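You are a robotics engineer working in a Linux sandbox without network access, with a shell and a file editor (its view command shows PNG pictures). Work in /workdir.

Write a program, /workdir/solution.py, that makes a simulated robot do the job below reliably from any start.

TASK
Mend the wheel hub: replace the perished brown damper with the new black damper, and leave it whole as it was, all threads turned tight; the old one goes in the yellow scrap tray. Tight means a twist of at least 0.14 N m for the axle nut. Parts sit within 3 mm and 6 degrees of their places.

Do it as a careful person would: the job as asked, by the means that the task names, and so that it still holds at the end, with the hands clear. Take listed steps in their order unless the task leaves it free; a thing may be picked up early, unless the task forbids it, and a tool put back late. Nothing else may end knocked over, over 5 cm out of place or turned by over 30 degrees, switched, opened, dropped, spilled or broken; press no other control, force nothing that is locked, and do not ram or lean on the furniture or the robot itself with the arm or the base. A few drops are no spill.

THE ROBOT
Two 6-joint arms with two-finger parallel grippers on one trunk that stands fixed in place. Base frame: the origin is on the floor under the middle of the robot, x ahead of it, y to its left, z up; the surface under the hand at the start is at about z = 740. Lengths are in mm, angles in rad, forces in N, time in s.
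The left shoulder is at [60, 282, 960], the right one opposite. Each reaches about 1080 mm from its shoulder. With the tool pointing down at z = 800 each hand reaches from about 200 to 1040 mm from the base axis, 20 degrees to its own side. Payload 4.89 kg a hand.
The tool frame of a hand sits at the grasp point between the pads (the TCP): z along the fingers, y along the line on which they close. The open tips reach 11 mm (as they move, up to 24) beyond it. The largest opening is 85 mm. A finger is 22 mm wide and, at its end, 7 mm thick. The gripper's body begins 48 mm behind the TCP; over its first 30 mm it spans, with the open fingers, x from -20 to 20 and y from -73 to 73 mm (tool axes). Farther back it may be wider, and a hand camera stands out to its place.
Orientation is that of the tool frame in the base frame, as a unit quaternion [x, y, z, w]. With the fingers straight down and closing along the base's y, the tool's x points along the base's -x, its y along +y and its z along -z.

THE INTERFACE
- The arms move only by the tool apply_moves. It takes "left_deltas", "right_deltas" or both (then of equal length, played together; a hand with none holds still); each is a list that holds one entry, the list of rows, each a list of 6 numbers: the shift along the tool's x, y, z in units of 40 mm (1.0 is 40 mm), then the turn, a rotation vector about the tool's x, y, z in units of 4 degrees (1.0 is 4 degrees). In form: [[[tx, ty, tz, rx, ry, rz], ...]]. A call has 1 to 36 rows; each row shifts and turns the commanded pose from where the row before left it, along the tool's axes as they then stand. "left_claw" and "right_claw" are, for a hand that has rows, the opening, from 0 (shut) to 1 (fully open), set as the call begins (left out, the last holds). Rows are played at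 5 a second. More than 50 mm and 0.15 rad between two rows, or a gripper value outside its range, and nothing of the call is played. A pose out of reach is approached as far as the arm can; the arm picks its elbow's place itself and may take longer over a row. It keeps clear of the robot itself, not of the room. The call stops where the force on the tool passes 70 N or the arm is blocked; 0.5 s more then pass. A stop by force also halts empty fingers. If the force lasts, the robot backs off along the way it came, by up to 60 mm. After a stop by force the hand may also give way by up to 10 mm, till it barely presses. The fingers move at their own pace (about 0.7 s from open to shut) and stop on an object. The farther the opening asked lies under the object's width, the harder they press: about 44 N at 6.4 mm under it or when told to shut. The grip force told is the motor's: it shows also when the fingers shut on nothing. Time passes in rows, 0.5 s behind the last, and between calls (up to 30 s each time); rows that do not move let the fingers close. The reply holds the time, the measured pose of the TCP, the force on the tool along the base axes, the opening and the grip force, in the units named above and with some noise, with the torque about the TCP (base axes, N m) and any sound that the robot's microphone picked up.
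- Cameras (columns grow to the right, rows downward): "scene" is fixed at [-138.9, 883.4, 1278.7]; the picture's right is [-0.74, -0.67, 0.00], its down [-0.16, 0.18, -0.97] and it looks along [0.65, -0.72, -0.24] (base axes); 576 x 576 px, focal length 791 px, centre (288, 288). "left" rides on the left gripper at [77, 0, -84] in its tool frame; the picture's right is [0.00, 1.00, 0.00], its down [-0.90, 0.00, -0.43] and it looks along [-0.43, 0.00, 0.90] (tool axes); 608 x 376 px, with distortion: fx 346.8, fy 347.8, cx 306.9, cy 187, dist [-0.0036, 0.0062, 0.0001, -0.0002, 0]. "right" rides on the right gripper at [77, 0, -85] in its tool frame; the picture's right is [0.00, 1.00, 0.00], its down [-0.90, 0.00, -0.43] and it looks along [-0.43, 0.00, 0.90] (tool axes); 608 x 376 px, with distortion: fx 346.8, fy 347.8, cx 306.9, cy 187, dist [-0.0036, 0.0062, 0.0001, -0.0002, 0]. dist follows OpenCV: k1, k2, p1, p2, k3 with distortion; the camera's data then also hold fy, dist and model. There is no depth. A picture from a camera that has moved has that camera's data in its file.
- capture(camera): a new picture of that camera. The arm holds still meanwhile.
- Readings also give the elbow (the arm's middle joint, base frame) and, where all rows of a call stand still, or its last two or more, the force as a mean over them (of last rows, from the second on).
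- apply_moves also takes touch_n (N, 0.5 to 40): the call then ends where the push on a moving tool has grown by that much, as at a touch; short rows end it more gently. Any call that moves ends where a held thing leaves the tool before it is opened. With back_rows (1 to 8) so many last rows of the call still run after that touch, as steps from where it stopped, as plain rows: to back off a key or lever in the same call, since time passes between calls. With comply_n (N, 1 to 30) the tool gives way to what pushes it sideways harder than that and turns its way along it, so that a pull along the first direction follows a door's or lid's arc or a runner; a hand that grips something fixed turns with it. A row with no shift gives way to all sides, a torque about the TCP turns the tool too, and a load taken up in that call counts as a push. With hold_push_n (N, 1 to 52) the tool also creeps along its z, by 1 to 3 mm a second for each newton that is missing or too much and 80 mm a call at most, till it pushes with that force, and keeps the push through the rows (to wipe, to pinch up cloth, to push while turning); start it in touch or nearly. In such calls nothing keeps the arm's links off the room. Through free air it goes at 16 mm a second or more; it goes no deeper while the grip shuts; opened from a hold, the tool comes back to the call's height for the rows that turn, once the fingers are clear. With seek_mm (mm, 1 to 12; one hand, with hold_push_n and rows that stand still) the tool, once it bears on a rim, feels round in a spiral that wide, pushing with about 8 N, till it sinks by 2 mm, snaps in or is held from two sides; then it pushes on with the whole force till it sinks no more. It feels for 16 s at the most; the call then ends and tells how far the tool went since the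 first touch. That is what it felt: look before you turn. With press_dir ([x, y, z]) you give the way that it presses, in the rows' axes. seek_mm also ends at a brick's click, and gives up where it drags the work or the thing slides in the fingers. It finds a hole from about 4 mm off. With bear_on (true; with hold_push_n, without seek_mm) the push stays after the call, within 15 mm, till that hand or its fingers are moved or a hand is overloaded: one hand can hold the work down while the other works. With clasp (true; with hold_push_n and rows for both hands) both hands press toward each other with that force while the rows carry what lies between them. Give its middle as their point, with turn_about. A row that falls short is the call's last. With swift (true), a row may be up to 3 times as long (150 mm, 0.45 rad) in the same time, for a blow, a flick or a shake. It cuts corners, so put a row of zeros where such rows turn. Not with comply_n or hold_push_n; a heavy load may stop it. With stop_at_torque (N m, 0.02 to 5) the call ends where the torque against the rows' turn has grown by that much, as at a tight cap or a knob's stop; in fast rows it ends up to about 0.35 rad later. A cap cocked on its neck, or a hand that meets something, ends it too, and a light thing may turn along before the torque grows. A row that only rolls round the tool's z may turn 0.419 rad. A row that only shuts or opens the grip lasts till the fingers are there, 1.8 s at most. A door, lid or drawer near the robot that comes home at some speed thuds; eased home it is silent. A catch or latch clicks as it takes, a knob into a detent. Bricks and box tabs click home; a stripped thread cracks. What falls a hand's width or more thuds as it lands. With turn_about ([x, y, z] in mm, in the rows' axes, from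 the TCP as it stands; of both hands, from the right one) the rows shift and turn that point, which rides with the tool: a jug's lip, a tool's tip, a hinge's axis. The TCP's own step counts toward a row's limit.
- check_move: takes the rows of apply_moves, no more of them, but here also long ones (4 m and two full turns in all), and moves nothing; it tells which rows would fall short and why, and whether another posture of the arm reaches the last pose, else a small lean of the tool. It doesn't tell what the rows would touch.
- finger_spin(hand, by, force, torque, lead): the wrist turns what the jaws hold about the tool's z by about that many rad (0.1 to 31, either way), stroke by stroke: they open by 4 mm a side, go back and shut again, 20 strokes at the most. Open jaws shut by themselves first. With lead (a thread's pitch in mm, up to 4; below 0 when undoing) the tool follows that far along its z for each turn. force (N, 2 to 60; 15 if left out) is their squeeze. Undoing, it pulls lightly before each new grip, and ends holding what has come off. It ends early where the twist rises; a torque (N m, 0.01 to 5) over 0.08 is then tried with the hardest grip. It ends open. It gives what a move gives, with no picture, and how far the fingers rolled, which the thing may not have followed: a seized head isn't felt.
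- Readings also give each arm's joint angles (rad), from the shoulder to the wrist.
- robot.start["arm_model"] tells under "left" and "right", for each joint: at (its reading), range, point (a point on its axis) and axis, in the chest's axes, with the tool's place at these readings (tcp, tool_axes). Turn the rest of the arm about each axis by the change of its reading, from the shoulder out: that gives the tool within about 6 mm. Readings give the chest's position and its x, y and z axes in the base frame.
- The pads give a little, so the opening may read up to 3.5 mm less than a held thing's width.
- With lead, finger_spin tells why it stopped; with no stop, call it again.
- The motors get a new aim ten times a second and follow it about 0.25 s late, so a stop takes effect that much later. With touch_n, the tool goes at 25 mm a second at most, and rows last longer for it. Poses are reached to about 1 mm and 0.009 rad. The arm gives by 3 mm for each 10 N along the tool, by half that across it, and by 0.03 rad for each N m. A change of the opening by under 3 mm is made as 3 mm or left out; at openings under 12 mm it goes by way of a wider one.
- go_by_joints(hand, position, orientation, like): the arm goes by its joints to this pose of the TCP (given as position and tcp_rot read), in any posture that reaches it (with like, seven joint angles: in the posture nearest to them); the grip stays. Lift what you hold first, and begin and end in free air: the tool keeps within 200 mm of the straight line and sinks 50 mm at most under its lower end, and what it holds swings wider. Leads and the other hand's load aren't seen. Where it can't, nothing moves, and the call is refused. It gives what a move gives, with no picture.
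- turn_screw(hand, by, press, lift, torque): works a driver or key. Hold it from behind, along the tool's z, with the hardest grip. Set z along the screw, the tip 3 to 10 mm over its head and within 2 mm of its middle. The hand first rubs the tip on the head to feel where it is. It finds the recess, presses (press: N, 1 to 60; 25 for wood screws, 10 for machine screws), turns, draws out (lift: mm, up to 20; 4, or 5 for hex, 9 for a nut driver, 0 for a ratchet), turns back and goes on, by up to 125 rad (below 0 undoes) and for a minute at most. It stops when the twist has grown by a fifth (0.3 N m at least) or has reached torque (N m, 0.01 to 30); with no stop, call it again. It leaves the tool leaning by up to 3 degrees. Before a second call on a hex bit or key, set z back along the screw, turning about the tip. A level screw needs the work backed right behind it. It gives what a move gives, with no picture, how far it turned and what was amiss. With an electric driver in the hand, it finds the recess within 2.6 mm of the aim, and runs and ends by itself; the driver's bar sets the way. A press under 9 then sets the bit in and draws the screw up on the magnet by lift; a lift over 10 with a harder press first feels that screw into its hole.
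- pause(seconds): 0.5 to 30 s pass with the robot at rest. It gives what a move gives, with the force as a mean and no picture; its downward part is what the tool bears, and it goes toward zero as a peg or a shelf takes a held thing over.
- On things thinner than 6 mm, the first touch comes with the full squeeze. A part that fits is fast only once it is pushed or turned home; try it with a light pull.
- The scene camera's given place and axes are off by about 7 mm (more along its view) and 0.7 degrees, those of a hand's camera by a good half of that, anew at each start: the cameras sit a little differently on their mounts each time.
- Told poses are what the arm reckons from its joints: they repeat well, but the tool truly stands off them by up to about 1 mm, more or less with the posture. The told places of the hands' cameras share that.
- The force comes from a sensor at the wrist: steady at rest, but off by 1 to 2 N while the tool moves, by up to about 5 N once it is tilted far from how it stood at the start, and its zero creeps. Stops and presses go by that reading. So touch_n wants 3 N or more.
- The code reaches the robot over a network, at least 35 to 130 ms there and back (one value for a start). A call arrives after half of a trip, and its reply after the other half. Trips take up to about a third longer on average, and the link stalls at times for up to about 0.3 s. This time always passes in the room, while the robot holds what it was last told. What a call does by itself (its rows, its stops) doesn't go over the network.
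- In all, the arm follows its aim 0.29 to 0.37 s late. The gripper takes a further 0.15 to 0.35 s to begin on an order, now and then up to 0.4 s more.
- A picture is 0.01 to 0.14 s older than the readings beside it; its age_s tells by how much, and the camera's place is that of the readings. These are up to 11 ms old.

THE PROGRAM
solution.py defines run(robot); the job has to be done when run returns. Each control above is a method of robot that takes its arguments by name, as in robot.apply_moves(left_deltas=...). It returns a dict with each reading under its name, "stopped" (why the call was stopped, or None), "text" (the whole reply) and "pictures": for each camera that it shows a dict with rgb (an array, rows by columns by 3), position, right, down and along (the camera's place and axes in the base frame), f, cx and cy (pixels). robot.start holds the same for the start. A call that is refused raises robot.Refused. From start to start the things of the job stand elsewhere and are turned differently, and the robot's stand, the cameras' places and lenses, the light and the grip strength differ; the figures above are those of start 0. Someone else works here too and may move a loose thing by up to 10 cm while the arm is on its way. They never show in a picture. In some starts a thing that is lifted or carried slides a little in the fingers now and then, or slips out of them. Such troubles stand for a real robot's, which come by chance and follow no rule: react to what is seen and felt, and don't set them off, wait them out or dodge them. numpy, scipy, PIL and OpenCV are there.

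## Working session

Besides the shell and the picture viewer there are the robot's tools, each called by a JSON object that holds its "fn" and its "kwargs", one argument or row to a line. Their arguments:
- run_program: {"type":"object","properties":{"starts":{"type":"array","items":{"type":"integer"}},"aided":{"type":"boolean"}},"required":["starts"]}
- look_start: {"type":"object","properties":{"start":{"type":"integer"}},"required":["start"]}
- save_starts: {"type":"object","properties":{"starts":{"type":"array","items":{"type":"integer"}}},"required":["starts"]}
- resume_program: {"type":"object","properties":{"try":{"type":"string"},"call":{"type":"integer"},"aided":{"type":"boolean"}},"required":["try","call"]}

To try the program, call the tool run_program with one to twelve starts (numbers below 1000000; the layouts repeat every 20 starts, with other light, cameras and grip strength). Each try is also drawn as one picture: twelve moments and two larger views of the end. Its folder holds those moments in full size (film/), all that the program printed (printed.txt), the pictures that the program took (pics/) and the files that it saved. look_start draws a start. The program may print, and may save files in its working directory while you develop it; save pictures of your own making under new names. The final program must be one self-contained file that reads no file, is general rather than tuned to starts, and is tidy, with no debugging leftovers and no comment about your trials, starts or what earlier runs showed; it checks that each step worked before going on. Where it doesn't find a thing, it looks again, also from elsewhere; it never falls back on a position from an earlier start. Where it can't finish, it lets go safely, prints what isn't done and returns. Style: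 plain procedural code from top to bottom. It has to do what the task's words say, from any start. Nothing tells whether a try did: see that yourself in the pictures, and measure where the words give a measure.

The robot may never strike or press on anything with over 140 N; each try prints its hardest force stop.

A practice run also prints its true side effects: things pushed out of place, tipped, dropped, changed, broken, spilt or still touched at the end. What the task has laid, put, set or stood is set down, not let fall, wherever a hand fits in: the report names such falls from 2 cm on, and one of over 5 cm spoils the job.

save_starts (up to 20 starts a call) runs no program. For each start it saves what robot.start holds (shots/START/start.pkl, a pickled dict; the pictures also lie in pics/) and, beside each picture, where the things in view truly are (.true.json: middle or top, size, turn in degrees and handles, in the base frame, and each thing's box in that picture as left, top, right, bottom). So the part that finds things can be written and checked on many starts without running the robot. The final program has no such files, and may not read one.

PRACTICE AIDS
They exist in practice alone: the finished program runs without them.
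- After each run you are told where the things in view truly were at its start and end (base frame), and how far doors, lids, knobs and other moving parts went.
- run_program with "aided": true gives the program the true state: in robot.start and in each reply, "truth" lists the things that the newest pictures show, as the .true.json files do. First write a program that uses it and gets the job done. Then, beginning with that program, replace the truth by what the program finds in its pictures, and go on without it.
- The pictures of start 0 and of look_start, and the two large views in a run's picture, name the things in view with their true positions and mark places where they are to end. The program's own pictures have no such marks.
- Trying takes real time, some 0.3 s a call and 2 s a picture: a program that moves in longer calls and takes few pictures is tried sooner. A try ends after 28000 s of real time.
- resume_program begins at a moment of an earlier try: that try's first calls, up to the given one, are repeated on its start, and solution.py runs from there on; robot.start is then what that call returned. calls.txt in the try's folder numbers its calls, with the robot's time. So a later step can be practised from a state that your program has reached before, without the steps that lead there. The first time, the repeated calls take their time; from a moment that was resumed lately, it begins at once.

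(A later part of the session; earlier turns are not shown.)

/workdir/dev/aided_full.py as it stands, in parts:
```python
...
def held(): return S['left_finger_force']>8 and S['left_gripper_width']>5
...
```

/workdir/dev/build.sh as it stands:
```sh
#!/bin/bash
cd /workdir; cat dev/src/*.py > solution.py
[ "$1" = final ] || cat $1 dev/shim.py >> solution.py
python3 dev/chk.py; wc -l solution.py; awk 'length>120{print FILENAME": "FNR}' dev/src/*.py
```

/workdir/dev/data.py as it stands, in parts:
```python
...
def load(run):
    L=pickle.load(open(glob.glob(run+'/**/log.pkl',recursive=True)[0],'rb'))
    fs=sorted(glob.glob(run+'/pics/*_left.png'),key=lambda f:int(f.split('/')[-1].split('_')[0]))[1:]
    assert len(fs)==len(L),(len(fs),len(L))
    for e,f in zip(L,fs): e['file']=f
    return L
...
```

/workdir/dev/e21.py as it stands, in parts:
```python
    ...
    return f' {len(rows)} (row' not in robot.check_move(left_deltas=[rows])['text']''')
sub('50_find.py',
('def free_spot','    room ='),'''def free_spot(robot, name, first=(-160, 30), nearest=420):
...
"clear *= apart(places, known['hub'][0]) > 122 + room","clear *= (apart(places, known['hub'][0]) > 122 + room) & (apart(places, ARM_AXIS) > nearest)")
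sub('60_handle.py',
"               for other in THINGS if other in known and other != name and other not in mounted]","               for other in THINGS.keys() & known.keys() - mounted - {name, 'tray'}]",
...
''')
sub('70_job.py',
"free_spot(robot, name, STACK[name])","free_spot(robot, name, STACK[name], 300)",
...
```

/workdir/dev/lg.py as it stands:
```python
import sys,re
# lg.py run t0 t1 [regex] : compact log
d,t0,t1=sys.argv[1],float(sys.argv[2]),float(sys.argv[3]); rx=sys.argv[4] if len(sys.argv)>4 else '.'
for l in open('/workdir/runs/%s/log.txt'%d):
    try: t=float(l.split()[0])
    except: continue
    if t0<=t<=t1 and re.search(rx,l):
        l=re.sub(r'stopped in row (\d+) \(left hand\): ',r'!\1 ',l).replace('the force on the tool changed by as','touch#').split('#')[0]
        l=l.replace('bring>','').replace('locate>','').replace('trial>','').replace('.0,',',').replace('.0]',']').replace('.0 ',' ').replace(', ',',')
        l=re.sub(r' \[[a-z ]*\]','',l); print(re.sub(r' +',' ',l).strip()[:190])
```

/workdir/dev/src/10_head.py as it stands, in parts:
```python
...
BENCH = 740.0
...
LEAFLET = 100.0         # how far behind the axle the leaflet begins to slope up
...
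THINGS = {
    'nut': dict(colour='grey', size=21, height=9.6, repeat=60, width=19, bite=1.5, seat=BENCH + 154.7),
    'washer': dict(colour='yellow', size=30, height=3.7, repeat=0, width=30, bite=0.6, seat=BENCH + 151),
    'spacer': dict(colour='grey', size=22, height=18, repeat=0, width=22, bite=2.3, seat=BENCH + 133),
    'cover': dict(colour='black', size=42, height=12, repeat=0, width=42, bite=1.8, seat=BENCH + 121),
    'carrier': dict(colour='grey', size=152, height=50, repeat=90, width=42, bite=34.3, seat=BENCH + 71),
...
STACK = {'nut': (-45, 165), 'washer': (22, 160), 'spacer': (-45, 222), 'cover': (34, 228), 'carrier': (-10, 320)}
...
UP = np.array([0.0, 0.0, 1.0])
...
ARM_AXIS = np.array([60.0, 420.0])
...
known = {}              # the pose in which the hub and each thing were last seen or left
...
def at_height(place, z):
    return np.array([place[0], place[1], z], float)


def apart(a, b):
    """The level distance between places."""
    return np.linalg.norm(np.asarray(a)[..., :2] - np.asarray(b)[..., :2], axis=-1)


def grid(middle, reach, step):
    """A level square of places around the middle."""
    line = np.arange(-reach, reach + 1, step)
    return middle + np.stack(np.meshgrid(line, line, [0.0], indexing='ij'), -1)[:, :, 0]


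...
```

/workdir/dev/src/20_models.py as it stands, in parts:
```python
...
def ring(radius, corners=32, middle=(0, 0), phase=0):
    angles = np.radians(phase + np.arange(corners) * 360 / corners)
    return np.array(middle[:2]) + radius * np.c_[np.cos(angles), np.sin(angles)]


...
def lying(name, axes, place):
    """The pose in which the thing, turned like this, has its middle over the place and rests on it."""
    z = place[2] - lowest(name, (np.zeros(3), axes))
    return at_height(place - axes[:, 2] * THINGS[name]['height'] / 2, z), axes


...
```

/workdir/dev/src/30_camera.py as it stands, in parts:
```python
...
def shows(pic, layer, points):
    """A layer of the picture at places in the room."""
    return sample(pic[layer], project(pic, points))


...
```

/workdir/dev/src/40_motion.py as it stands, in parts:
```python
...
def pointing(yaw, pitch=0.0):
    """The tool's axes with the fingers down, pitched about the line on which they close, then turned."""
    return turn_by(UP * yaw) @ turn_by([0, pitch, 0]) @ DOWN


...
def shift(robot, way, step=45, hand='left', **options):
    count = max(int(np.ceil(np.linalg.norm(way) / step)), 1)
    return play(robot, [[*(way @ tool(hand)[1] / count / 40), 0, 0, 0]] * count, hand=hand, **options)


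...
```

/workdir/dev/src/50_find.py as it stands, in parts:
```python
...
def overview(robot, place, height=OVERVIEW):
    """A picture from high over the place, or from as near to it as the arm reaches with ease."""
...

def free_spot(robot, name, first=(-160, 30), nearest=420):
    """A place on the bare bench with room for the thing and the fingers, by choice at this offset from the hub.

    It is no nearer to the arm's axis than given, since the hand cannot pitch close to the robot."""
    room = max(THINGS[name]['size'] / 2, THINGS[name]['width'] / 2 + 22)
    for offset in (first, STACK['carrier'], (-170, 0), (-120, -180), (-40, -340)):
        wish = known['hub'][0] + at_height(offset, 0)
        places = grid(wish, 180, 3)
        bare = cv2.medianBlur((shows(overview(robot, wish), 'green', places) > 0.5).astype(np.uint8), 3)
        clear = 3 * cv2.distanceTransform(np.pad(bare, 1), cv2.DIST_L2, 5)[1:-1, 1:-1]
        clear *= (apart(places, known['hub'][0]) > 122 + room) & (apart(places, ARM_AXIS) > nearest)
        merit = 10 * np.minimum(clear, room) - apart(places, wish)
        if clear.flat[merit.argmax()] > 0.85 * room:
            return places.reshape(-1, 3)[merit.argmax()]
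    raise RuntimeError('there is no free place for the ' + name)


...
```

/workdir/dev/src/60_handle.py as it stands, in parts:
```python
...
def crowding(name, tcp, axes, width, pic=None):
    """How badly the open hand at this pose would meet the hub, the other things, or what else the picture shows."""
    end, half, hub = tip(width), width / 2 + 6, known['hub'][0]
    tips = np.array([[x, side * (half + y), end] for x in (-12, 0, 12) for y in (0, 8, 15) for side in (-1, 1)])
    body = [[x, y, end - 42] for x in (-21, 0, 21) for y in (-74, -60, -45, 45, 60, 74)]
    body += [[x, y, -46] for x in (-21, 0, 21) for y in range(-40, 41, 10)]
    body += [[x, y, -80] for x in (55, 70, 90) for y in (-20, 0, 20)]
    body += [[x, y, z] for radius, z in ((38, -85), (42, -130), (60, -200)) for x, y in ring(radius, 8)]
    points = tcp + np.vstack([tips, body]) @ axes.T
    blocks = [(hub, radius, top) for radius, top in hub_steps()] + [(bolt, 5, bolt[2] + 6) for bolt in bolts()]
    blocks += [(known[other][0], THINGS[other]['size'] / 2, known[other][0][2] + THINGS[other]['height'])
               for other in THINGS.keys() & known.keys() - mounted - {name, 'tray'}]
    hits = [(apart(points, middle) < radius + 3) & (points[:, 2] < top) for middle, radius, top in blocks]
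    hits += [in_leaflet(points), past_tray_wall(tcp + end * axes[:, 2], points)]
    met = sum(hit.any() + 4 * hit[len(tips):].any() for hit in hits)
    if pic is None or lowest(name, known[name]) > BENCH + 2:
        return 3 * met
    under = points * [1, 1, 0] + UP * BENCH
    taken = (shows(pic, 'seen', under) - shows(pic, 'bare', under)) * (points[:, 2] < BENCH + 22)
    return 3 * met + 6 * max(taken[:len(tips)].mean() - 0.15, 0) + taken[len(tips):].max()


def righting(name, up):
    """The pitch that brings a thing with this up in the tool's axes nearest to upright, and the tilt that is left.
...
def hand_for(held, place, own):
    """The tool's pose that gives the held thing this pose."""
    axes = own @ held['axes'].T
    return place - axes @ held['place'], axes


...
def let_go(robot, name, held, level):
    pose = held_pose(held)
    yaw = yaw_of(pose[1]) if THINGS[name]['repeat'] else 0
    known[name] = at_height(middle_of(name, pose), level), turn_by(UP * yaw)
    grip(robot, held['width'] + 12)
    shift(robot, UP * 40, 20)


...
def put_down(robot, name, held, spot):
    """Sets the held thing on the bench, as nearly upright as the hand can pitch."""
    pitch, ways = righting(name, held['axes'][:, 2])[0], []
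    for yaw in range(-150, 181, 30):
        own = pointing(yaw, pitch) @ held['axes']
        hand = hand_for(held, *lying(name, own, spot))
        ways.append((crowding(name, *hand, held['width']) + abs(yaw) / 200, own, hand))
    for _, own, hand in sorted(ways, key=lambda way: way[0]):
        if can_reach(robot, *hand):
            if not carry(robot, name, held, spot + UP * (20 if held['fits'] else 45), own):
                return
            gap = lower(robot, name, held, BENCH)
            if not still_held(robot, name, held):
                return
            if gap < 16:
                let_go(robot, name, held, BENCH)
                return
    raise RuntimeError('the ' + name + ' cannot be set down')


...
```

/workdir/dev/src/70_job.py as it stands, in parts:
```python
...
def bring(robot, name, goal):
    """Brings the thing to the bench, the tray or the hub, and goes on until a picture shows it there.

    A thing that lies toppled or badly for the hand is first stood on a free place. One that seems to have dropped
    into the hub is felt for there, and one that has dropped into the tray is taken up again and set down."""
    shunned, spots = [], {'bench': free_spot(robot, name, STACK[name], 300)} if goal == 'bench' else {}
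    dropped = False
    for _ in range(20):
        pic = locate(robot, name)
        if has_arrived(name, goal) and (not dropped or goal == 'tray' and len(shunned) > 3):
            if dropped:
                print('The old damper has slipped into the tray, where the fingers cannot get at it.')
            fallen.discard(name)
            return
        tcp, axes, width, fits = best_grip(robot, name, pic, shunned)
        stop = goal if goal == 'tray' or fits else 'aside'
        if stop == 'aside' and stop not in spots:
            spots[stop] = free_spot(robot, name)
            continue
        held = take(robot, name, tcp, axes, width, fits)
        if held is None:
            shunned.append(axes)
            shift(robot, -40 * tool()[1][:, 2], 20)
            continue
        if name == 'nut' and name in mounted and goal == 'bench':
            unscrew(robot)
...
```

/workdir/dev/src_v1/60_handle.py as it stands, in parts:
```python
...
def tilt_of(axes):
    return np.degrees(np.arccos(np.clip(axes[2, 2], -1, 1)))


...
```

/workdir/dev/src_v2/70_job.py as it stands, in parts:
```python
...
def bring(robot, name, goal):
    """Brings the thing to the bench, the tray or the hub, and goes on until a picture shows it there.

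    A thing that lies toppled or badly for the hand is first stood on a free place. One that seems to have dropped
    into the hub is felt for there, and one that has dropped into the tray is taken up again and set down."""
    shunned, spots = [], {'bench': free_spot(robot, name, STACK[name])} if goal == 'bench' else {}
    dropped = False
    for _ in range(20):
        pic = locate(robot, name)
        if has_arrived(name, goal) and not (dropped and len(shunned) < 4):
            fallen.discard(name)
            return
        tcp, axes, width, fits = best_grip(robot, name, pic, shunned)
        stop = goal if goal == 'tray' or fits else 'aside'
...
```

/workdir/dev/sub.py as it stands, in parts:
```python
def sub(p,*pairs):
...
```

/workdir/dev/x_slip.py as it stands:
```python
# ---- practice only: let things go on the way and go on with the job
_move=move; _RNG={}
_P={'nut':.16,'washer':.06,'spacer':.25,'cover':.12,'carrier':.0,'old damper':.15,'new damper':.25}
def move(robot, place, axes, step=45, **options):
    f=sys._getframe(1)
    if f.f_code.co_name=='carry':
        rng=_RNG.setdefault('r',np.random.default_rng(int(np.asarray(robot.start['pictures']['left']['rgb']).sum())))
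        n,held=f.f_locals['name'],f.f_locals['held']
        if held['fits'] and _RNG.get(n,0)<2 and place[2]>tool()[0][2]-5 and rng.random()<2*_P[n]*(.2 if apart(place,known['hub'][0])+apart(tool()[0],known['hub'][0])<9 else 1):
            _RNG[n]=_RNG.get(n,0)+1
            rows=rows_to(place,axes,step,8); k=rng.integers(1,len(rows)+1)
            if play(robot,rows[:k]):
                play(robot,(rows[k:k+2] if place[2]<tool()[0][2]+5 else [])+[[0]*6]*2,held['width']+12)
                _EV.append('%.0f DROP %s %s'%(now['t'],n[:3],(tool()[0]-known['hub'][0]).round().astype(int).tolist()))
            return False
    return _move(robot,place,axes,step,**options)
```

```bash
cd /workdir/dev && cp -r src src_v3 && cat > e22.py <<'E'
from sub import sub
sub('60_handle.py',
"""    body += [[x, y, z] for radius, z in ((38, -85), (42, -130), (60, -200)) for x, y in ring(radius, 8)]
    points = tcp + np.vstack([tips, body]) @ axes.T
""",
"""    body += [[x, y, z] for radius, z in ((38, -85), (42, -110)) for x, y in ring(radius, 12)]
    wrist = [[x, y, z] for radius, z in ((45, -135), (55, -170), (65, -205), (65, -270)) for x, y in ring(radius, 12)]
    points = tcp + np.vstack([tips, body, wrist]) @ axes.T
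""",
"""    met = sum(hit.any() + 4 * hit[len(tips):].any() for hit in hits)
""",
"""    met = sum(hit.any() + 4 * hit[len(tips):].any() + 10 * hit[-len(wrist):].any() for hit in hits)
""",
("""    pitch, ways = righting(name, held['axes'][:, 2])[0], []""", """    for _, own, hand in sorted(ways"""),
"""    best, ways = righting(name, held['axes'][:, 2])[0], []
    for pitch in {best, 0}:
        for yaw in range(-150, 181, 30):
            own = pointing(yaw, pitch) @ held['axes']
            hand = hand_for(held, *lying(name, own, spot))
            ways.append((crowding(name, *hand, held['width']) + abs(yaw) / 200 + 10 * (pitch != best), own, hand))
""",
"""                let_go(robot, name, held, BENCH)
                return
""",
"""                let_go(robot, name, held, BENCH)
                return
            shift(robot, UP * 80, 20)
""")
sub('50_find.py',
("def free_spot(", "    raise RuntimeError('there is no free place"),
'''def free_spot(robot, name, first=None):
    """A place on the bare bench with room for the thing and the fingers, by choice at this offset from the hub.

    With no offset given, it also leaves the hand room to pitch: it lies well off the robot, the hub and the leaflet."""
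    hub, spare = known['hub'][0], 0 if first else 40
    room = max(THINGS[name]['size'] / 2, THINGS[name]['width'] / 2 + 22)
    for offset in filter(None, (first, (-140, -170), (-170, 40), (-60, -340), (-60, 320))):
        wish = hub + at_height(offset, 0)
        places = grid(wish, 180, 3)
        bare = cv2.medianBlur((shows(overview(robot, wish), 'green', places) > 0.5).astype(np.uint8), 3)
        clear = 3 * cv2.distanceTransform(np.pad(bare, 1), cv2.DIST_L2, 5)[1:-1, 1:-1]
        clear *= (apart(places, hub) > 122 + room + spare) & (places[..., 0] < hub[0] + LEAFLET - room - spare)
        clear *= (apart(places, ARM_AXIS) > 300 + 3 * spare) & (apart(places, ARM_AXIS) < 880)
        merit = 10 * np.minimum(clear, room) + 3 * np.clip(clear - room, 0, spare) - apart(places, wish)
        if clear.flat[merit.argmax()] > 0.85 * room:
            return places.reshape(-1, 3)[merit.argmax()]
''')
sub('70_job.py',
"free_spot(robot, name, STACK[name], 300)", "free_spot(robot, name, STACK[name])",
"""        if stop == 'aside' and stop not in spots:
""",
"""        upright = tilt_of(known[name][1]) < 3
        if stop == 'aside' and (stop not in spots or upright and apart(spots[stop], tcp) < 25):
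""")
E
python3 e22.py; cat sub.py; diff -r src src_v3 | grep -c '^[<>]'; sed -n '/^def put_down/,/^def tray_is/p' src/60_handle.py; ./build.sh dev/x_slip.py
```

```text
def sub(p,*pairs):
    p='/workdir/dev/src/'+p; s=open(p).read()
    for a,b in zip(pairs[::2],pairs[1::2]):
        if isinstance(a,tuple):
            i=s.index(a[0]); j=s.index(a[1],i) if a[1] else len(s); s=s[:i]+b+s[j:]
        else:
            assert s.count(a)==1,(p,a,s.count(a)); s=s.replace(a,b)
    open(p,'w').write(s)
38
def put_down(robot, name, held, spot):
    """Sets the held thing on the bench, as nearly upright as the hand can pitch."""
    best, ways = righting(name, held['axes'][:, 2])[0], []
    for pitch in {best, 0}:
        for yaw in range(-150, 181, 30):
            own = pointing(yaw, pitch) @ held['axes']
            hand = hand_for(held, *lying(name, own, spot))
            ways.append((crowding(name, *hand, held['width']) + abs(yaw) / 200 + 10 * (pitch != best), own, hand))
    for _, own, hand in sorted(ways, key=lambda way: way[0]):
        if can_reach(robot, *hand):
            if not carry(robot, name, held, spot + UP * (20 if held['fits'] else 45), own):
                return
            gap = lower(robot, name, held, BENCH)
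            if not still_held(robot, name, held):
                return
            if gap < 16:
                let_go(robot, name, held, BENCH)
                return
            shift(robot, UP * 80, 20)
    raise RuntimeError('the ' + name + ' cannot be set down')


def tray_is_there(robot):
1392 solution.py
```

```bash
cd /workdir/dev && cat > e23.py <<'E'
from sub import sub
sub('50_find.py',
"""        clear *= (apart(places, ARM_AXIS) > 300 + 3 * spare) & (apart(places, ARM_AXIS) < 880)
""",
"""        clear *= (apart(places, ARM_AXIS) > 300 + 3 * spare) & (apart(places, ARM_AXIS) < 880) & (clear > 0.85 * room)
""",
"        if clear.flat[merit.argmax()] > 0.85 * room:\n", "        if clear.any():\n")
E
python3 e23.py; ./build.sh dev/x_slip.py
```

```text
1392 solution.py
```

{"fn": "run_program", "kwargs": {
  "starts": [81,87,88,89,91,93,97,86],
  "aided": true
}}

```text
start 81: the program ran to its end; ended at 1273 s after 774 calls; force stops 0; side effects: none; picture: runs/027_start81/film.png
truly, at the start (base frame, mm): black damper middle [309.0, 96.0, 753.0], turned 145.0 degrees; black damper middle [487.0, 243.0, 815.0], turned 90.0 degrees; black damper middle [449.0, 205.0, 815.0], turned -180.0 degrees; sprocket carrier middle [487.0, 205.0, 836.0], turned -90.0 degrees; dust cover middle [487.0, 205.0, 867.0], turned -90.0 degrees; axle spacer middle [487.0, 205.0, 882.0], turned -90.0 degrees; thick washer middle [487.0, 205.0, 893.0], turned -90.0 degrees; axle nut middle [487.0, 205.0, 900.0], turned -90.0 degrees; hub scrap top [515.0, 25.0, 744.0], turned -176.0 degrees; ribbed board middle [347.0, 405.0, 748.0], turned -90.0 degrees; yellow scrap tray middle [515.0, 25.0, 757.0], turned -176.0 degrees; leaflet middle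 [722.0, 276.0, 873.0], turned -89.0 degrees
truly, at the end (base frame, mm): black damper middle [487.0, 243.0, 815.0], turned 90.0 degrees; black damper middle [449.0, 205.0, 815.0], turned 180.0 degrees; sprocket carrier middle [487.0, 204.0, 836.0], turned -90.0 degrees; dust cover middle [487.0, 205.0, 867.0], turned -95.0 degrees; axle spacer middle [488.0, 205.0, 882.0], turned -2.0 degrees; thick washer middle [488.0, 205.0, 893.0], turned -92.0 degrees; axle nut middle [487.0, 205.0, 900.0], turned -11.0 degrees; perished brown damper middle [518.0, 15.0, 756.0], turned 93.0 degrees; hub scrap top [515.0, 25.0, 744.0], turned -176.0 degrees; leaflet middle [722.0, 276.0, 873.0], turned -89.0 degrees; yellow scrap tray middle [515.0, 25.0, 757.0], turned -176.0 degrees; ribbed board middle [347.0, 405.0, 748.0], turned -90.0 degrees; green roller middle [437.0, -370.0, 758.0], turned -90.0 degrees
The hub is mended and its nut is tight.
t 1273.0 264 DROP old [0, -47, 141]; 333 DROP new [-185, -105, 73]; 414 DROP new [-57, -112, 141]; 761 DROP spa [-45, 223, 82]; 786 DROP spa [0, -1, 212]; 1061 DROP was [21, 161, 97]; 1108 DROP nut [-21, 83, 211]; twist 0.30

start 87: the program ran to its end; ended at 979 s after 613 calls; force stops 0; side effects: none; picture: runs/027_start87/film.png
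truly, at the start (base frame, mm): black damper middle [449.0, -12.0, 753.0], turned -59.0 degrees; sprocket carrier middle [637.0, 155.0, 836.0], turned -90.0 degrees; dust cover middle [637.0, 155.0, 867.0], turned -90.0 degrees; axle spacer middle [637.0, 155.0, 882.0], turned -90.0 degrees; thick washer middle [637.0, 155.0, 893.0], turned -90.0 degrees; axle nut middle [637.0, 155.0, 900.0], turned -90.0 degrees; hub scrap top [677.0, -95.0, 744.0], turned -90.0 degrees; leaflet middle [857.0, 259.0, 873.0], turned -83.0 degrees; ribbed board middle [497.0, 355.0, 748.0], turned -90.0 degrees; yellow scrap tray middle [677.0, -95.0, 757.0], turned -90.0 degrees; green roller middle [522.0, -350.0, 758.0], turned -90.0 degrees; green roller middle [587.0, -350.0, 758.0], turned -90.0 degrees; green roller middle [652.0, -350.0, 758.0], turned -90.0 degrees; roller board middle [587.0, -385.0, 746.0], turned -90.0 degrees
truly, at the end (base frame, mm): black damper middle [637.0, 117.0, 815.0], turned -90.0 degrees; sprocket carrier middle [638.0, 155.0, 836.0], turned -90.0 degrees; dust cover middle [637.0, 155.0, 867.0], turned -81.0 degrees; axle spacer middle [637.0, 155.0, 882.0], turned -161.0 degrees; thick washer middle [637.0, 156.0, 893.0], turned -90.0 degrees; axle nut middle [637.0, 155.0, 900.0], turned 4.0 degrees; perished brown damper middle [673.0, -96.0, 756.0], turned -93.0 degrees; hub scrap top [677.0, -95.0, 744.0], turned -90.0 degrees; leaflet middle [857.0, 259.0, 873.0], turned -83.0 degrees; ribbed board middle [497.0, 355.0, 748.0], turned -90.0 degrees; yellow scrap tray middle [677.0, -95.0, 757.0], turned -90.0 degrees; green roller middle [522.0, -420.0, 758.0], turned -90.0 degrees
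The hub is mended and its nut is tight.
t 978.5 142 DROP nut [0, 0, 212]; 229 DROP spa [-22, 111, 213]; 250 DROP spa [-46, 221, 213]; 338 DROP old [28, -249, 142]; 420 DROP new [-184, -174, 90]; 565 DROP new [-119, -196, 73]; 692 DROP cov [35, 227, 210]; 717 DROP cov [35, 224, 154]; 816 DROP nut [-46, 164, 99]; twist 0.29

start 88: the program ran to its end; ended at 883 s after 570 calls; force stops 0; side effects: none; picture: runs/027_start88/film.png
truly, at the start (base frame, mm): black damper middle [307.0, -97.0, 753.0], turned 128.0 degrees; sprocket carrier middle [437.0, 205.0, 836.0], turned -90.0 degrees; dust cover middle [437.0, 205.0, 867.0], turned -90.0 degrees; axle spacer middle [437.0, 205.0, 882.0], turned -90.0 degrees; thick washer middle [437.0, 205.0, 893.0], turned -90.0 degrees; axle nut middle [437.0, 205.0, 900.0], turned -90.0 degrees; hub scrap top [436.0, 1.0, 744.0], turned -10.0 degrees; leaflet middle [662.0, 325.0, 873.0], turned -91.0 degrees; yellow scrap tray middle [436.0, 1.0, 757.0], turned -10.0 degrees; green roller middle [452.0, -300.0, 758.0], turned -90.0 degrees; green roller middle [387.0, -300.0, 758.0], turned -90.0 degrees; ribbed board middle [297.0, 405.0, 748.0], turned -90.0 degrees; green roller middle [452.0, -370.0, 758.0], turned -90.0 degrees; roller board middle [387.0, -335.0, 746.0], turned -90.0 degrees; green roller middle [322.0, -300.0, 758.0], turned -90.0 degrees
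truly, at the end (base frame, mm): sprocket carrier middle [437.0, 206.0, 836.0], turned -90.0 degrees; dust cover middle [437.0, 205.0, 867.0], turned 170.0 degrees; axle spacer middle [437.0, 205.0, 882.0], turned -96.0 degrees; thick washer middle [437.0, 206.0, 893.0], turned -91.0 degrees; axle nut middle [437.0, 205.0, 900.0], turned 159.0 degrees; perished brown damper middle [439.0, 0.0, 757.0], turned -99.0 degrees; hub scrap top [436.0, 1.0, 744.0], turned -10.0 degrees; leaflet middle [662.0, 325.0, 873.0], turned -91.0 degrees; yellow scrap tray middle [436.0, 1.0, 757.0], turned -10.0 degrees; ribbed board middle [297.0, 405.0, 748.0], turned -90.0 degrees; leaflet middle [686.0, -535.0, 873.0], turned -90.0 degrees; green roller middle [452.0, -370.0, 758.0], turned -90.0 degrees; green roller middle [387.0, -370.0, 758.0], turned -90.0 degrees
The hub is mended and its nut is tight.
t 883.4 143 DROP nut [-26, 97, 212]; 223 DROP cov [12, 85, 210]; 393 DROP new [-135, -295, 107]; 476 DROP new [-166, -262, 73]; 618 DROP cov [-144, -171, 155]; 671 DROP spa [0, 1, 212]; 722 DROP nut [-91, 326, 156]; twist 0.28

start 89: the program ran to its end; ended at 526 s after 411 calls; force stops 0; side effects: none; picture: runs/027_start89/film.png
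truly, at the start (base frame, mm): black damper middle [591.0, -185.0, 753.0], turned 173.0 degrees; black damper middle [787.0, 43.0, 815.0], turned 90.0 degrees; sprocket carrier middle [787.0, 5.0, 836.0], turned -90.0 degrees; dust cover middle [787.0, 5.0, 867.0], turned -90.0 degrees; axle spacer middle [787.0, 5.0, 882.0], turned -90.0 degrees; thick washer middle [787.0, 5.0, 893.0], turned -90.0 degrees; axle nut middle [787.0, 5.0, 900.0], turned -90.0 degrees; hub scrap top [795.0, -181.0, 744.0], turned 44.0 degrees; ribbed board middle [647.0, 205.0, 748.0], turned -90.0 degrees; green roller middle [672.0, -500.0, 758.0], turned -90.0 degrees; green roller middle [737.0, -500.0, 758.0], turned -90.0 degrees
truly, at the end (base frame, mm): black damper middle [591.0, -185.0, 753.0], turned 173.0 degrees; black damper middle [825.0, 5.0, 815.0], turned 0.0 degrees; black damper middle [787.0, 43.0, 815.0], turned 90.0 degrees; black damper middle [749.0, 5.0, 815.0], turned 180.0 degrees; sprocket carrier middle [777.0, 320.0, 765.0], turned -90.0 degrees; dust cover middle [821.0, 233.0, 746.0], turned -90.0 degrees; axle spacer middle [743.0, 226.0, 749.0], turned -91.0 degrees; thick washer middle [808.0, 165.0, 742.0], turned -90.0 degrees; axle nut middle [742.0, 169.0, 745.0], turned 29.0 degrees; perished brown damper middle [847.0, -213.0, 756.0], turned 81.0 degrees; hub scrap top [793.0, -221.0, 744.0], turned 37.0 degrees; yellow scrap tray middle [793.0, -221.0, 757.0], turned 37.0 degrees; leaflet middle [1005.0, 93.0, 873.0], turned -87.0 degrees; green roller middle [802.0, -500.0, 758.0], turned -90.0 degrees; green roller middle [737.0, -500.0, 758.0], turned -90.0 degrees
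Stopped: the old damper does not get to the tray. Not done: put the old damper in the tray, fit the new damper, fit the carrier, fit the cover, fit the spacer, fit the washer, fit the nut, tighten the nut.
t 526.2 271 DROP old [-4, -141, 140]

start 91: the program ran to its end; ended at 870 s after 503 calls; force stops 0; side effects: hub damper on the floor; picture: runs/027_start91/film.png
truly, at the start (base frame, mm): black damper middle [520.0, 183.0, 753.0], turned -145.0 degrees; sprocket carrier middle [487.0, 305.0, 836.0], turned -90.0 degrees; dust cover middle [487.0, 305.0, 867.0], turned -90.0 degrees; axle spacer middle [487.0, 305.0, 882.0], turned -90.0 degrees; thick washer middle [487.0, 305.0, 893.0], turned -90.0 degrees; axle nut middle [487.0, 305.0, 900.0], turned -90.0 degrees; hub scrap top [394.0, 51.0, 744.0], turned 170.0 degrees; ribbed board middle [347.0, 505.0, 748.0], turned -90.0 degrees; yellow scrap tray middle [394.0, 51.0, 757.0], turned 170.0 degrees
truly, at the end (base frame, mm): black damper middle [525.0, 305.0, 815.0], turned 0.0 degrees; black damper middle [487.0, 343.0, 815.0], turned 90.0 degrees; black damper middle [449.0, 305.0, 815.0], turned 180.0 degrees; sprocket carrier middle [477.0, 617.0, 765.0], turned -90.0 degrees; dust cover middle [521.0, 532.0, 746.0], turned -90.0 degrees; axle spacer middle [441.0, 526.0, 749.0], turned -90.0 degrees; thick washer middle [509.0, 463.0, 742.0], turned -90.0 degrees; axle nut middle [450.0, 443.0, 745.0], turned -179.0 degrees; perished brown damper middle [396.0, 68.0, 756.0], turned 165.0 degrees; hub scrap top [394.0, 48.0, 744.0], turned 170.0 degrees; leaflet middle [704.0, 359.0, 873.0], turned -93.0 degrees; ribbed board middle [347.0, 505.0, 748.0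], turned -90.0 degrees; white slide middle [352.0, -585.0, 757.0], turned 0.0 degrees; ramp plate middle [499.0, -635.0, 764.0], turned -65.0 degrees; white slide middle [352.0, -635.0, 757.0], turned 0.0 degrees
Stopped: the new damper was not found. Not done: fit the new damper, fit the carrier, fit the cover, fit the spacer, fit the washer, fit the nut, tighten the nut.
t 869.6 141 DROP nut [-39, 145, 212]; 275 DROP old [-71, -209, 142]; 431 DROP new [-196, -240, 141]

start 93: the program ran to its end; ended at 821 s after 554 calls; force stops 0; side effects: none; picture: runs/027_start93/film.png
truly, at the start (base frame, mm): black damper middle [280.0, 213.0, 753.0], turned -27.0 degrees; sprocket carrier middle [437.0, 255.0, 836.0], turned -90.0 degrees; dust cover middle [437.0, 255.0, 867.0], turned -90.0 degrees; axle spacer middle [437.0, 255.0, 882.0], turned -90.0 degrees; thick washer middle [437.0, 255.0, 893.0], turned -90.0 degrees; axle nut middle [437.0, 255.0, 900.0], turned -90.0 degrees; hub scrap top [305.0, -16.0, 744.0], turned 63.0 degrees; leaflet middle [681.0, 398.0, 873.0], turned -89.0 degrees; ribbed board middle [297.0, 455.0, 748.0], turned -90.0 degrees; yellow scrap tray middle [305.0, -16.0, 757.0], turned 63.0 degrees
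truly, at the end (base frame, mm): sprocket carrier middle [437.0, 255.0, 836.0], turned -90.0 degrees; dust cover middle [437.0, 255.0, 867.0], turned -81.0 degrees; axle spacer middle [437.0, 255.0, 882.0], turned -88.0 degrees; thick washer middle [437.0, 255.0, 893.0], turned -90.0 degrees; axle nut middle [437.0, 255.0, 900.0], turned 134.0 degrees; perished brown damper middle [303.0, -17.0, 757.0], turned 153.0 degrees; hub scrap top [305.0, -16.0, 744.0], turned 63.0 degrees; leaflet middle [681.0, 398.0, 873.0], turned -89.0 degrees; ribbed board middle [297.0, 455.0, 748.0], turned -90.0 degrees; yellow scrap tray middle [305.0, -16.0, 757.0], turned 63.0 degrees; leaflet middle [686.0, -485.0, 873.0], turned -90.0 degrees
The hub is mended and its nut is tight.
t 821.0 217 DROP cov [0, -1, 178]; 327 DROP new [-148, -46, 142]; 404 DROP new [-17, -196, 141]; 538 DROP cov [35, 228, 98]; 585 DROP spa [-45, 224, 138]; 611 DROP spa [-6, 28, 212]; twist 0.24

start 97: the program ran to its end; ended at 1106 s after 642 calls; force stops 0; side effects: none; picture: runs/027_start97/film.png
truly, at the start (base frame, mm): black damper middle [495.0, 110.0, 753.0], turned -118.0 degrees; sprocket carrier middle [487.0, 305.0, 836.0], turned -90.0 degrees; dust cover middle [487.0, 305.0, 867.0], turned -90.0 degrees; axle spacer middle [487.0, 305.0, 882.0], turned -90.0 degrees; thick washer middle [487.0, 305.0, 893.0], turned -90.0 degrees; axle nut middle [487.0, 305.0, 900.0], turned -90.0 degrees; hub scrap top [324.0, 211.0, 744.0], turned 9.0 degrees; yellow scrap tray middle [324.0, 211.0, 757.0], turned 9.0 degrees; ribbed board middle [347.0, 505.0, 748.0], turned -90.0 degrees; green roller middle [437.0, -200.0, 758.0], turned -90.0 degrees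; green roller middle [502.0, -200.0, 758.0], turned -90.0 degrees
truly, at the end (base frame, mm): sprocket carrier middle [487.0, 305.0, 836.0], turned -90.0 degrees; dust cover middle [487.0, 305.0, 867.0], turned -94.0 degrees; axle spacer middle [487.0, 305.0, 882.0], turned 72.0 degrees; thick washer middle [488.0, 305.0, 893.0], turned 53.0 degrees; axle nut middle [487.0, 305.0, 900.0], turned 147.0 degrees; perished brown damper middle [322.0, 209.0, 757.0], turned 98.0 degrees; hub scrap top [324.0, 211.0, 744.0], turned 9.0 degrees; leaflet middle [694.0, 435.0, 873.0], turned -90.0 degrees; yellow scrap tray middle [324.0, 211.0, 757.0], turned 9.0 degrees; ribbed board middle [347.0, 505.0, 748.0], turned -90.0 degrees; white slide middle [352.0, -585.0, 757.0], turned 0.0 degrees; ramp plate middle [499.0, -635.0, 764.0], turned -65.0 degrees; white slide middle [352.0, -635.0, 757.0], turned 0.0 degrees
The hub is mended and its nut is tight.
t 1106.1 149 DROP nut [-29, 107, 212]; 235 DROP cov [34, 228, 209]; 334 DROP new [4, -203, 141]; 645 DROP new [-148, -234, 124]; 771 DROP cov [33, 232, 154]; 824 DROP spa [-64, 208, 176]; 849 DROP spa [-63, 206, 156]; 902 DROP was [8, 53, 210]; twist 0.23

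start 86: the program ran to its end; ended at 725 s after 483 calls; force stops 0; side effects: none; picture: runs/027_start86/film.png
truly, at the start (base frame, mm): black damper middle [574.0, -162.0, 753.0], turned -153.0 degrees; sprocket carrier middle [637.0, 55.0, 836.0], turned -90.0 degrees; dust cover middle [637.0, 55.0, 867.0], turned -90.0 degrees; axle spacer middle [637.0, 55.0, 882.0], turned -90.0 degrees; thick washer middle [637.0, 55.0, 893.0], turned -90.0 degrees; axle nut middle [637.0, 55.0, 900.0], turned -90.0 degrees; hub scrap top [452.0, -49.0, 744.0], turned -86.0 degrees; yellow scrap tray middle [452.0, -49.0, 757.0], turned -86.0 degrees; ribbed board middle [497.0, 255.0, 748.0], turned -90.0 degrees
truly, at the end (base frame, mm): sprocket carrier middle [638.0, 55.0, 836.0], turned -90.0 degrees; dust cover middle [637.0, 55.0, 867.0], turned -90.0 degrees; axle spacer middle [637.0, 56.0, 882.0], turned -89.0 degrees; thick washer middle [637.0, 55.0, 893.0], turned -90.0 degrees; axle nut middle [637.0, 55.0, 900.0], turned 56.0 degrees; perished brown damper middle [450.0, -49.0, 757.0], turned -175.0 degrees; hub scrap top [452.0, -49.0, 744.0], turned -86.0 degrees; leaflet middle [872.0, 164.0, 873.0], turned -91.0 degrees; yellow scrap tray middle [452.0, -49.0, 757.0], turned -86.0 degrees; ribbed board middle [497.0, 255.0, 748.0], turned -90.0 degrees; green roller middle [522.0, -520.0, 758.0], turned -90.0 degrees; green roller middle [522.0, -450.0, 758.0], turned -90.0 degrees
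The hub is mended and its nut is tight.
t 725.2 162 DROP was [22, 160, 209]; 292 DROP new [-70, -221, 90]; 427 DROP new [-157, -252, 141]; 541 DROP spa [1, 0, 213]; twist 0.23
```

```bash
cd /workdir/dev && python3 tk.py 027_start89 265 530 3500; cat shw.py
```

```text
== 027_start89 grip 0,-46,840 y90 w49.7{0,-37 z802 t0}; 
286#31 see 0.61 45,-187,755 t90{54,-176 z744 t90}; per 0.61 37,-183,769 t89; 
299#32 see 0.53 45,-187,755 t90; per 0.52 45,-186,757 t89; aim> 42,-168,792 y-41 w38.2!{57,-176 z744 t90}; 
327#33 see 0.51 48,-187,755 t90; per 0.51 48,-185,757 t89; aim> 45,-167,792 y-41 w38.2!{60,-175 z744 t90}; 
356#34 see 0.53 51,-186,755 t90; per 0.53 51,-186,755 t90; grip 51,-174,785 y-124 w52.6{60,-173 z746 t90}; 
396#37 see 0.31 52,-225,751 t90{63,-213 z743 t90}; per 0.61 53,-223,763 t108; 
404#38 see 0.52 53,-223,751 t90; per 0.57 51,-219,769 t99; 
415#39 see 0.32 53,-225,751 t90; per 0.61 53,-222,764 t108; 
420#40 see 0.38 53,-225,751 t90; per 0.58 53,-223,762 t109; 
428#41 see 0.53 53,-224,751 t90; per 0.59 50,-219,769 t97; 
438#42 see 0.32 53,-225,751 t90; per 0.61 53,-222,763 t108; 
444#43 see 0.38 53,-225,751 t90; per 0.59 53,-224,762 t109; grip 60,-205,776 y-52 w31.0{62,-216 z744 t92}; grip 59,-205,774 y-52 w38.5{60,-217 z744 t90}; 
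480#44 see 0.57 52,-225,751 t90; per 0.62 48,-225,757 t89; 
486#45 see 0.58 52,-225,751 t90; per 0.61 49,-225,756 t89; 
491#46 see 0.57 52,-225,751 t90; per 0.62 48,-225,758 t89; 
497#47 see 0.57 52,-225,751 t90; per 0.62 47,-225,758 t89; 
503#48 see 0.57 52,-225,751 t90; per 0.62 47,-225,758 t89; 
509#49 see 0.58 52,-225,751 t90; per 0.62 47,-225,758 t89; 
515#50 see 0.57 52,-225,751 t90; per 0.62 47,-225,758 t89; 
520#51 see 0.57 52,-225,751 t90; per 0.61 49,-225,756 t89
exec(open('/workdir/dev/off.py').read())
# shw.py run:idx ... : close look with the found pose drawn
ims=[]
for a in sys.argv[1:]:
    d,i=a.split(':'); e=load('/workdir/runs/'+d)[int(i)]; n=e['name']; missing.clear(); missing.add(n); pic=setup(e)
    s,p=seen_at(pic,n,middle_of(n,known[n]),14); t=T(e,n); h=known['hub'][0]
    print(a,n,'%.2f'%s,(middle_of(n,p)-h).round(1),tilt_of(p[1]).round(),t and ((t['centre']-h).round(1),t['tilt']))
    ims.append(crop(pic,draw(pic,n,p),middle_of(n,p),100,2,a))
sheet(ims,3)
```

```bash
cd /workdir/dev && python3 lg.py 027_start89 364 397 | cut -c1-150; python3 - <<'E'
import pickle
L=pickle.load(open('/workdir/runs/027_start89/log.pkl','rb')); last=None
for i,e in enumerate(L):
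    for t in e['truth'] or []:
        if t['name']=='yellow scrap tray' and t['centre']!=last:
            last=t['centre']; print(i,e['t'],t['centre'],t['yaw'],'tray' in e['known'] and e['known']['tray'][0].round())
E
python3 shw.py 027_start89:31 027_start89:34 027_start89:37
```

```text
366.9 take>hover>travel>move>move p[ 792.4 -192.5 829.4] y-123 w61.9 g0 F[-2.4,2.1,3] Mz-0.30 T[847,-171] z744 y92 t90
370.4 take>aim>move>move p[ 838.3 -171.7 779.6] y-123 w62.3 g0 F[-2.1,1.4,3] Mz-0.25 T[847,-171] z744 y180 t90
376.1 take>grip p[ 838. -169.8 785.2] y-124 w52.6 g31 F[0.6,3.3,11.4] Mz-0.68 T[847,-169] z746 y134 t90
378.3 put_in_tray>carry>move>move p[ 812.2 -182.8 810.2] y-124 w45.4 g31 F[-1.2,3.4,6.6] Mz-0.40 T[824,-185] z769 y135 t90
380.8 put_in_tray>carry>move>move p[ 810.7 -181.4 964.7] y-124 w0 g24 F[-2.7,2.4,3.3] Mz-0.37 T[850,-209] z743 y134 t90
382.5 put_in_tray>carry>still_held>grip p[ 810.6 -181.4 965.1] y-124 w62.6 g0 F[-2.7,2.5,2.8] Mz-0.37 T[850,-209] z743 y134 t90
383.8 search>overview>rise>shift p[ 809.4 -179.8 1027.7] y-124 w62.6 g0 F[-2.1,1.9,2.7] Mz-0.27 T[850,-209] z743 y134 t90 left hand out of reach,appro
385.4 search>overview>move>move p[ 807.6 -177.2 1027.6] y-123 w85.3 g0 F[-2.2,2.2,2.8] Mz-0.31 T[850,-209] z743 y134 t90 left hand out of reach,approa
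385.4 PIC 35 search>overview old damper
385.4 sightings old damper [[851,-211,752]] (0.8s)
387.2 search>overview>rise>shift p[ 806.1 -176.4 1037.9] y-123 w85.3 g0 F[-2.7,2.4,2.6] Mz-0.35 T[850,-209] z743 y134 t90 left hand out of reach,appro
388.1 search>overview>move>move p[ 803.6 -174.2 1038.1] y-122 w85.3 g0 F[-1.9,2.1,2.8] Mz-0.29 T[850,-209] z743 y134 t90 left hand out of reach,approa
388.1 PIC 36 search>overview old damper
388.1 seen_at old damper 0.55 [ 841.3 -219.3 751.8] y-136.8 t90 T[850,-209] z743 y134 t90 (0.7s)
388.1 CHECK look_closely>best_grip><genexpr>>can_reach hort: row 1,2,3,4 (row 1: joint 3 at its end (1 is at the shoulde
388.1 CHECK look_closely>best_grip><genexpr>>can_reach hort: row 1,2,3,4 (row 1: joint 3 at its end (1 is at the shoulde
388.1 CHECK look_closely>best_grip><genexpr>>can_reach hort: row 1,2,3,4 (row 1: joint 3 at its end (1 is at the shoulde
391.3 look_closely>hover>travel>move>move p[ 817.8 -183.7 960.5] y-137 w62.3 g0 F[-1.1,-1.4,1] Mz0.10 T[850,-209] z743 y134 t90
396.9 look_closely>hover>travel>move>move p[ 817.9 -183.8 838.9] y-137 w62.3 g0 F[-1.1,-0.8,0.4] Mz0.08 T[850,-209] z743 y134 t90
396.9 PIC 37 look_closely old damper
396.9 seen_at old damper 0.31 [ 839.7 -221.4 751.8] y-139 t90 T[850,-209] z743 y134 t90 (1.3s)
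396.9 match old damper 0.61 [ 840.4 -219. 763.2] y-142.1 t108.9 T[850,-209] z743 y134 t90 (0.3s)
396.9 CHECK best_grip><genexpr>>can_reach hort: row 2,3,4,5 (row 2: joint 3 at its end (1 is at the shoulde
396.9 CHECK best_grip><genexpr>>can_reach hort: row 2,3,4,5 (row 2: joint 3 at its end (1 is at the shoulde
396.9 CHECK best_grip><genexpr>>can_reach hort: row 1,2,3,4,5 (row 1: joint 3 at its end (1 is at the shou
396.9 CHECK best_grip><genexpr>>can_reach hort: row 2,3 (row 2: joint 3 at its end (1 is at the shoulder); sh
5 14.0 [795.0, -181.0, 757.0] 44.0 False
33 327.5 [798.0, -180.0, 757.0] 43.0 [ 795. -182.  740.]
34 356.1 [801.0, -180.0, 757.0] 43.0 [ 795. -182.  740.]
35 385.4 [800.0, -220.0, 757.0] 43.0 [ 795. -182.  740.]
44 480.4 [793.0, -221.0, 757.0] 37.0 [ 795. -182.  740.]
027_start89:31 old damper 0.61 [  54.1 -177.9   15.8] 90.0 (array([  54. , -176.2,   16. ]), 90)
027_start89:34 old damper 0.53 [  60.1 -176.3   15.8] 90.0 (array([  60. , -175.2,   16. ]), 90)
027_start89:37 old damper 0.31 [  62.5 -217.1   11.8] 90.0 (array([  63. , -213.2,   17. ]), 90)
```

View /tmp/m.png

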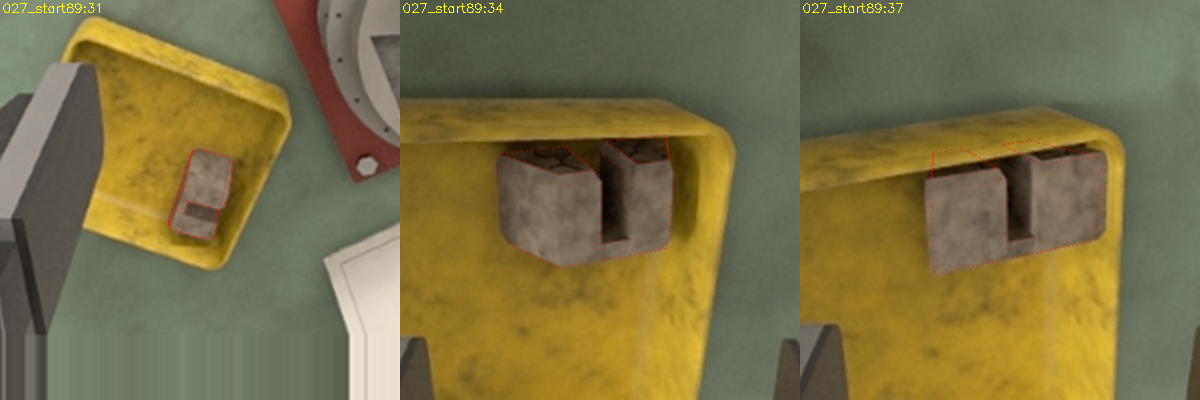

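```bash
cd /workdir/dev && python3 tk.py 026_start82 335 460 1500; grep -l -i "not set down" ../runs/*/printed.txt ../runs/*/*.txt 2>/dev/null | head; ls ../runs/026_start82
```

```text
== 026_start82 grip 0,-45,840 y90 w49.6{0,-36 z802 t0}; 
358#36 see 0.50 64,-146,755 t90{50,-146 z744 t90}; per 0.50 63,-146,757 t90; aim> 51,-148,787 y9 w62.1!; 
375#37 see 0.43 64,-146,755 t90; per 0.44 64,-146,756 t89; aim> 51,-147,787 y-171 w62.1!; 
407#38 see 0.43 63,-146,755 t90; per 0.43 63,-146,756 t89; aim> 51,-148,787 y9 w62.1!; 
415#39 see 0.45 64,-146,755 t90; per 0.45 64,-146,755 t89; aim> 50,-148,797 y-81 w37.7!; 
442#40 see 0.44 64,-146,755 t90; per 0.44 64,-146,755 t89; 
450#41 see 0.61 -149,-94,740 t0{-150,-93 z740 t0}; grip -152,-87,779 y-66 w49.6{-149,-93 z740 t0}
calls.txt
film
film.png
log.pkl
log.txt
pics
printed.txt
solution.py
```

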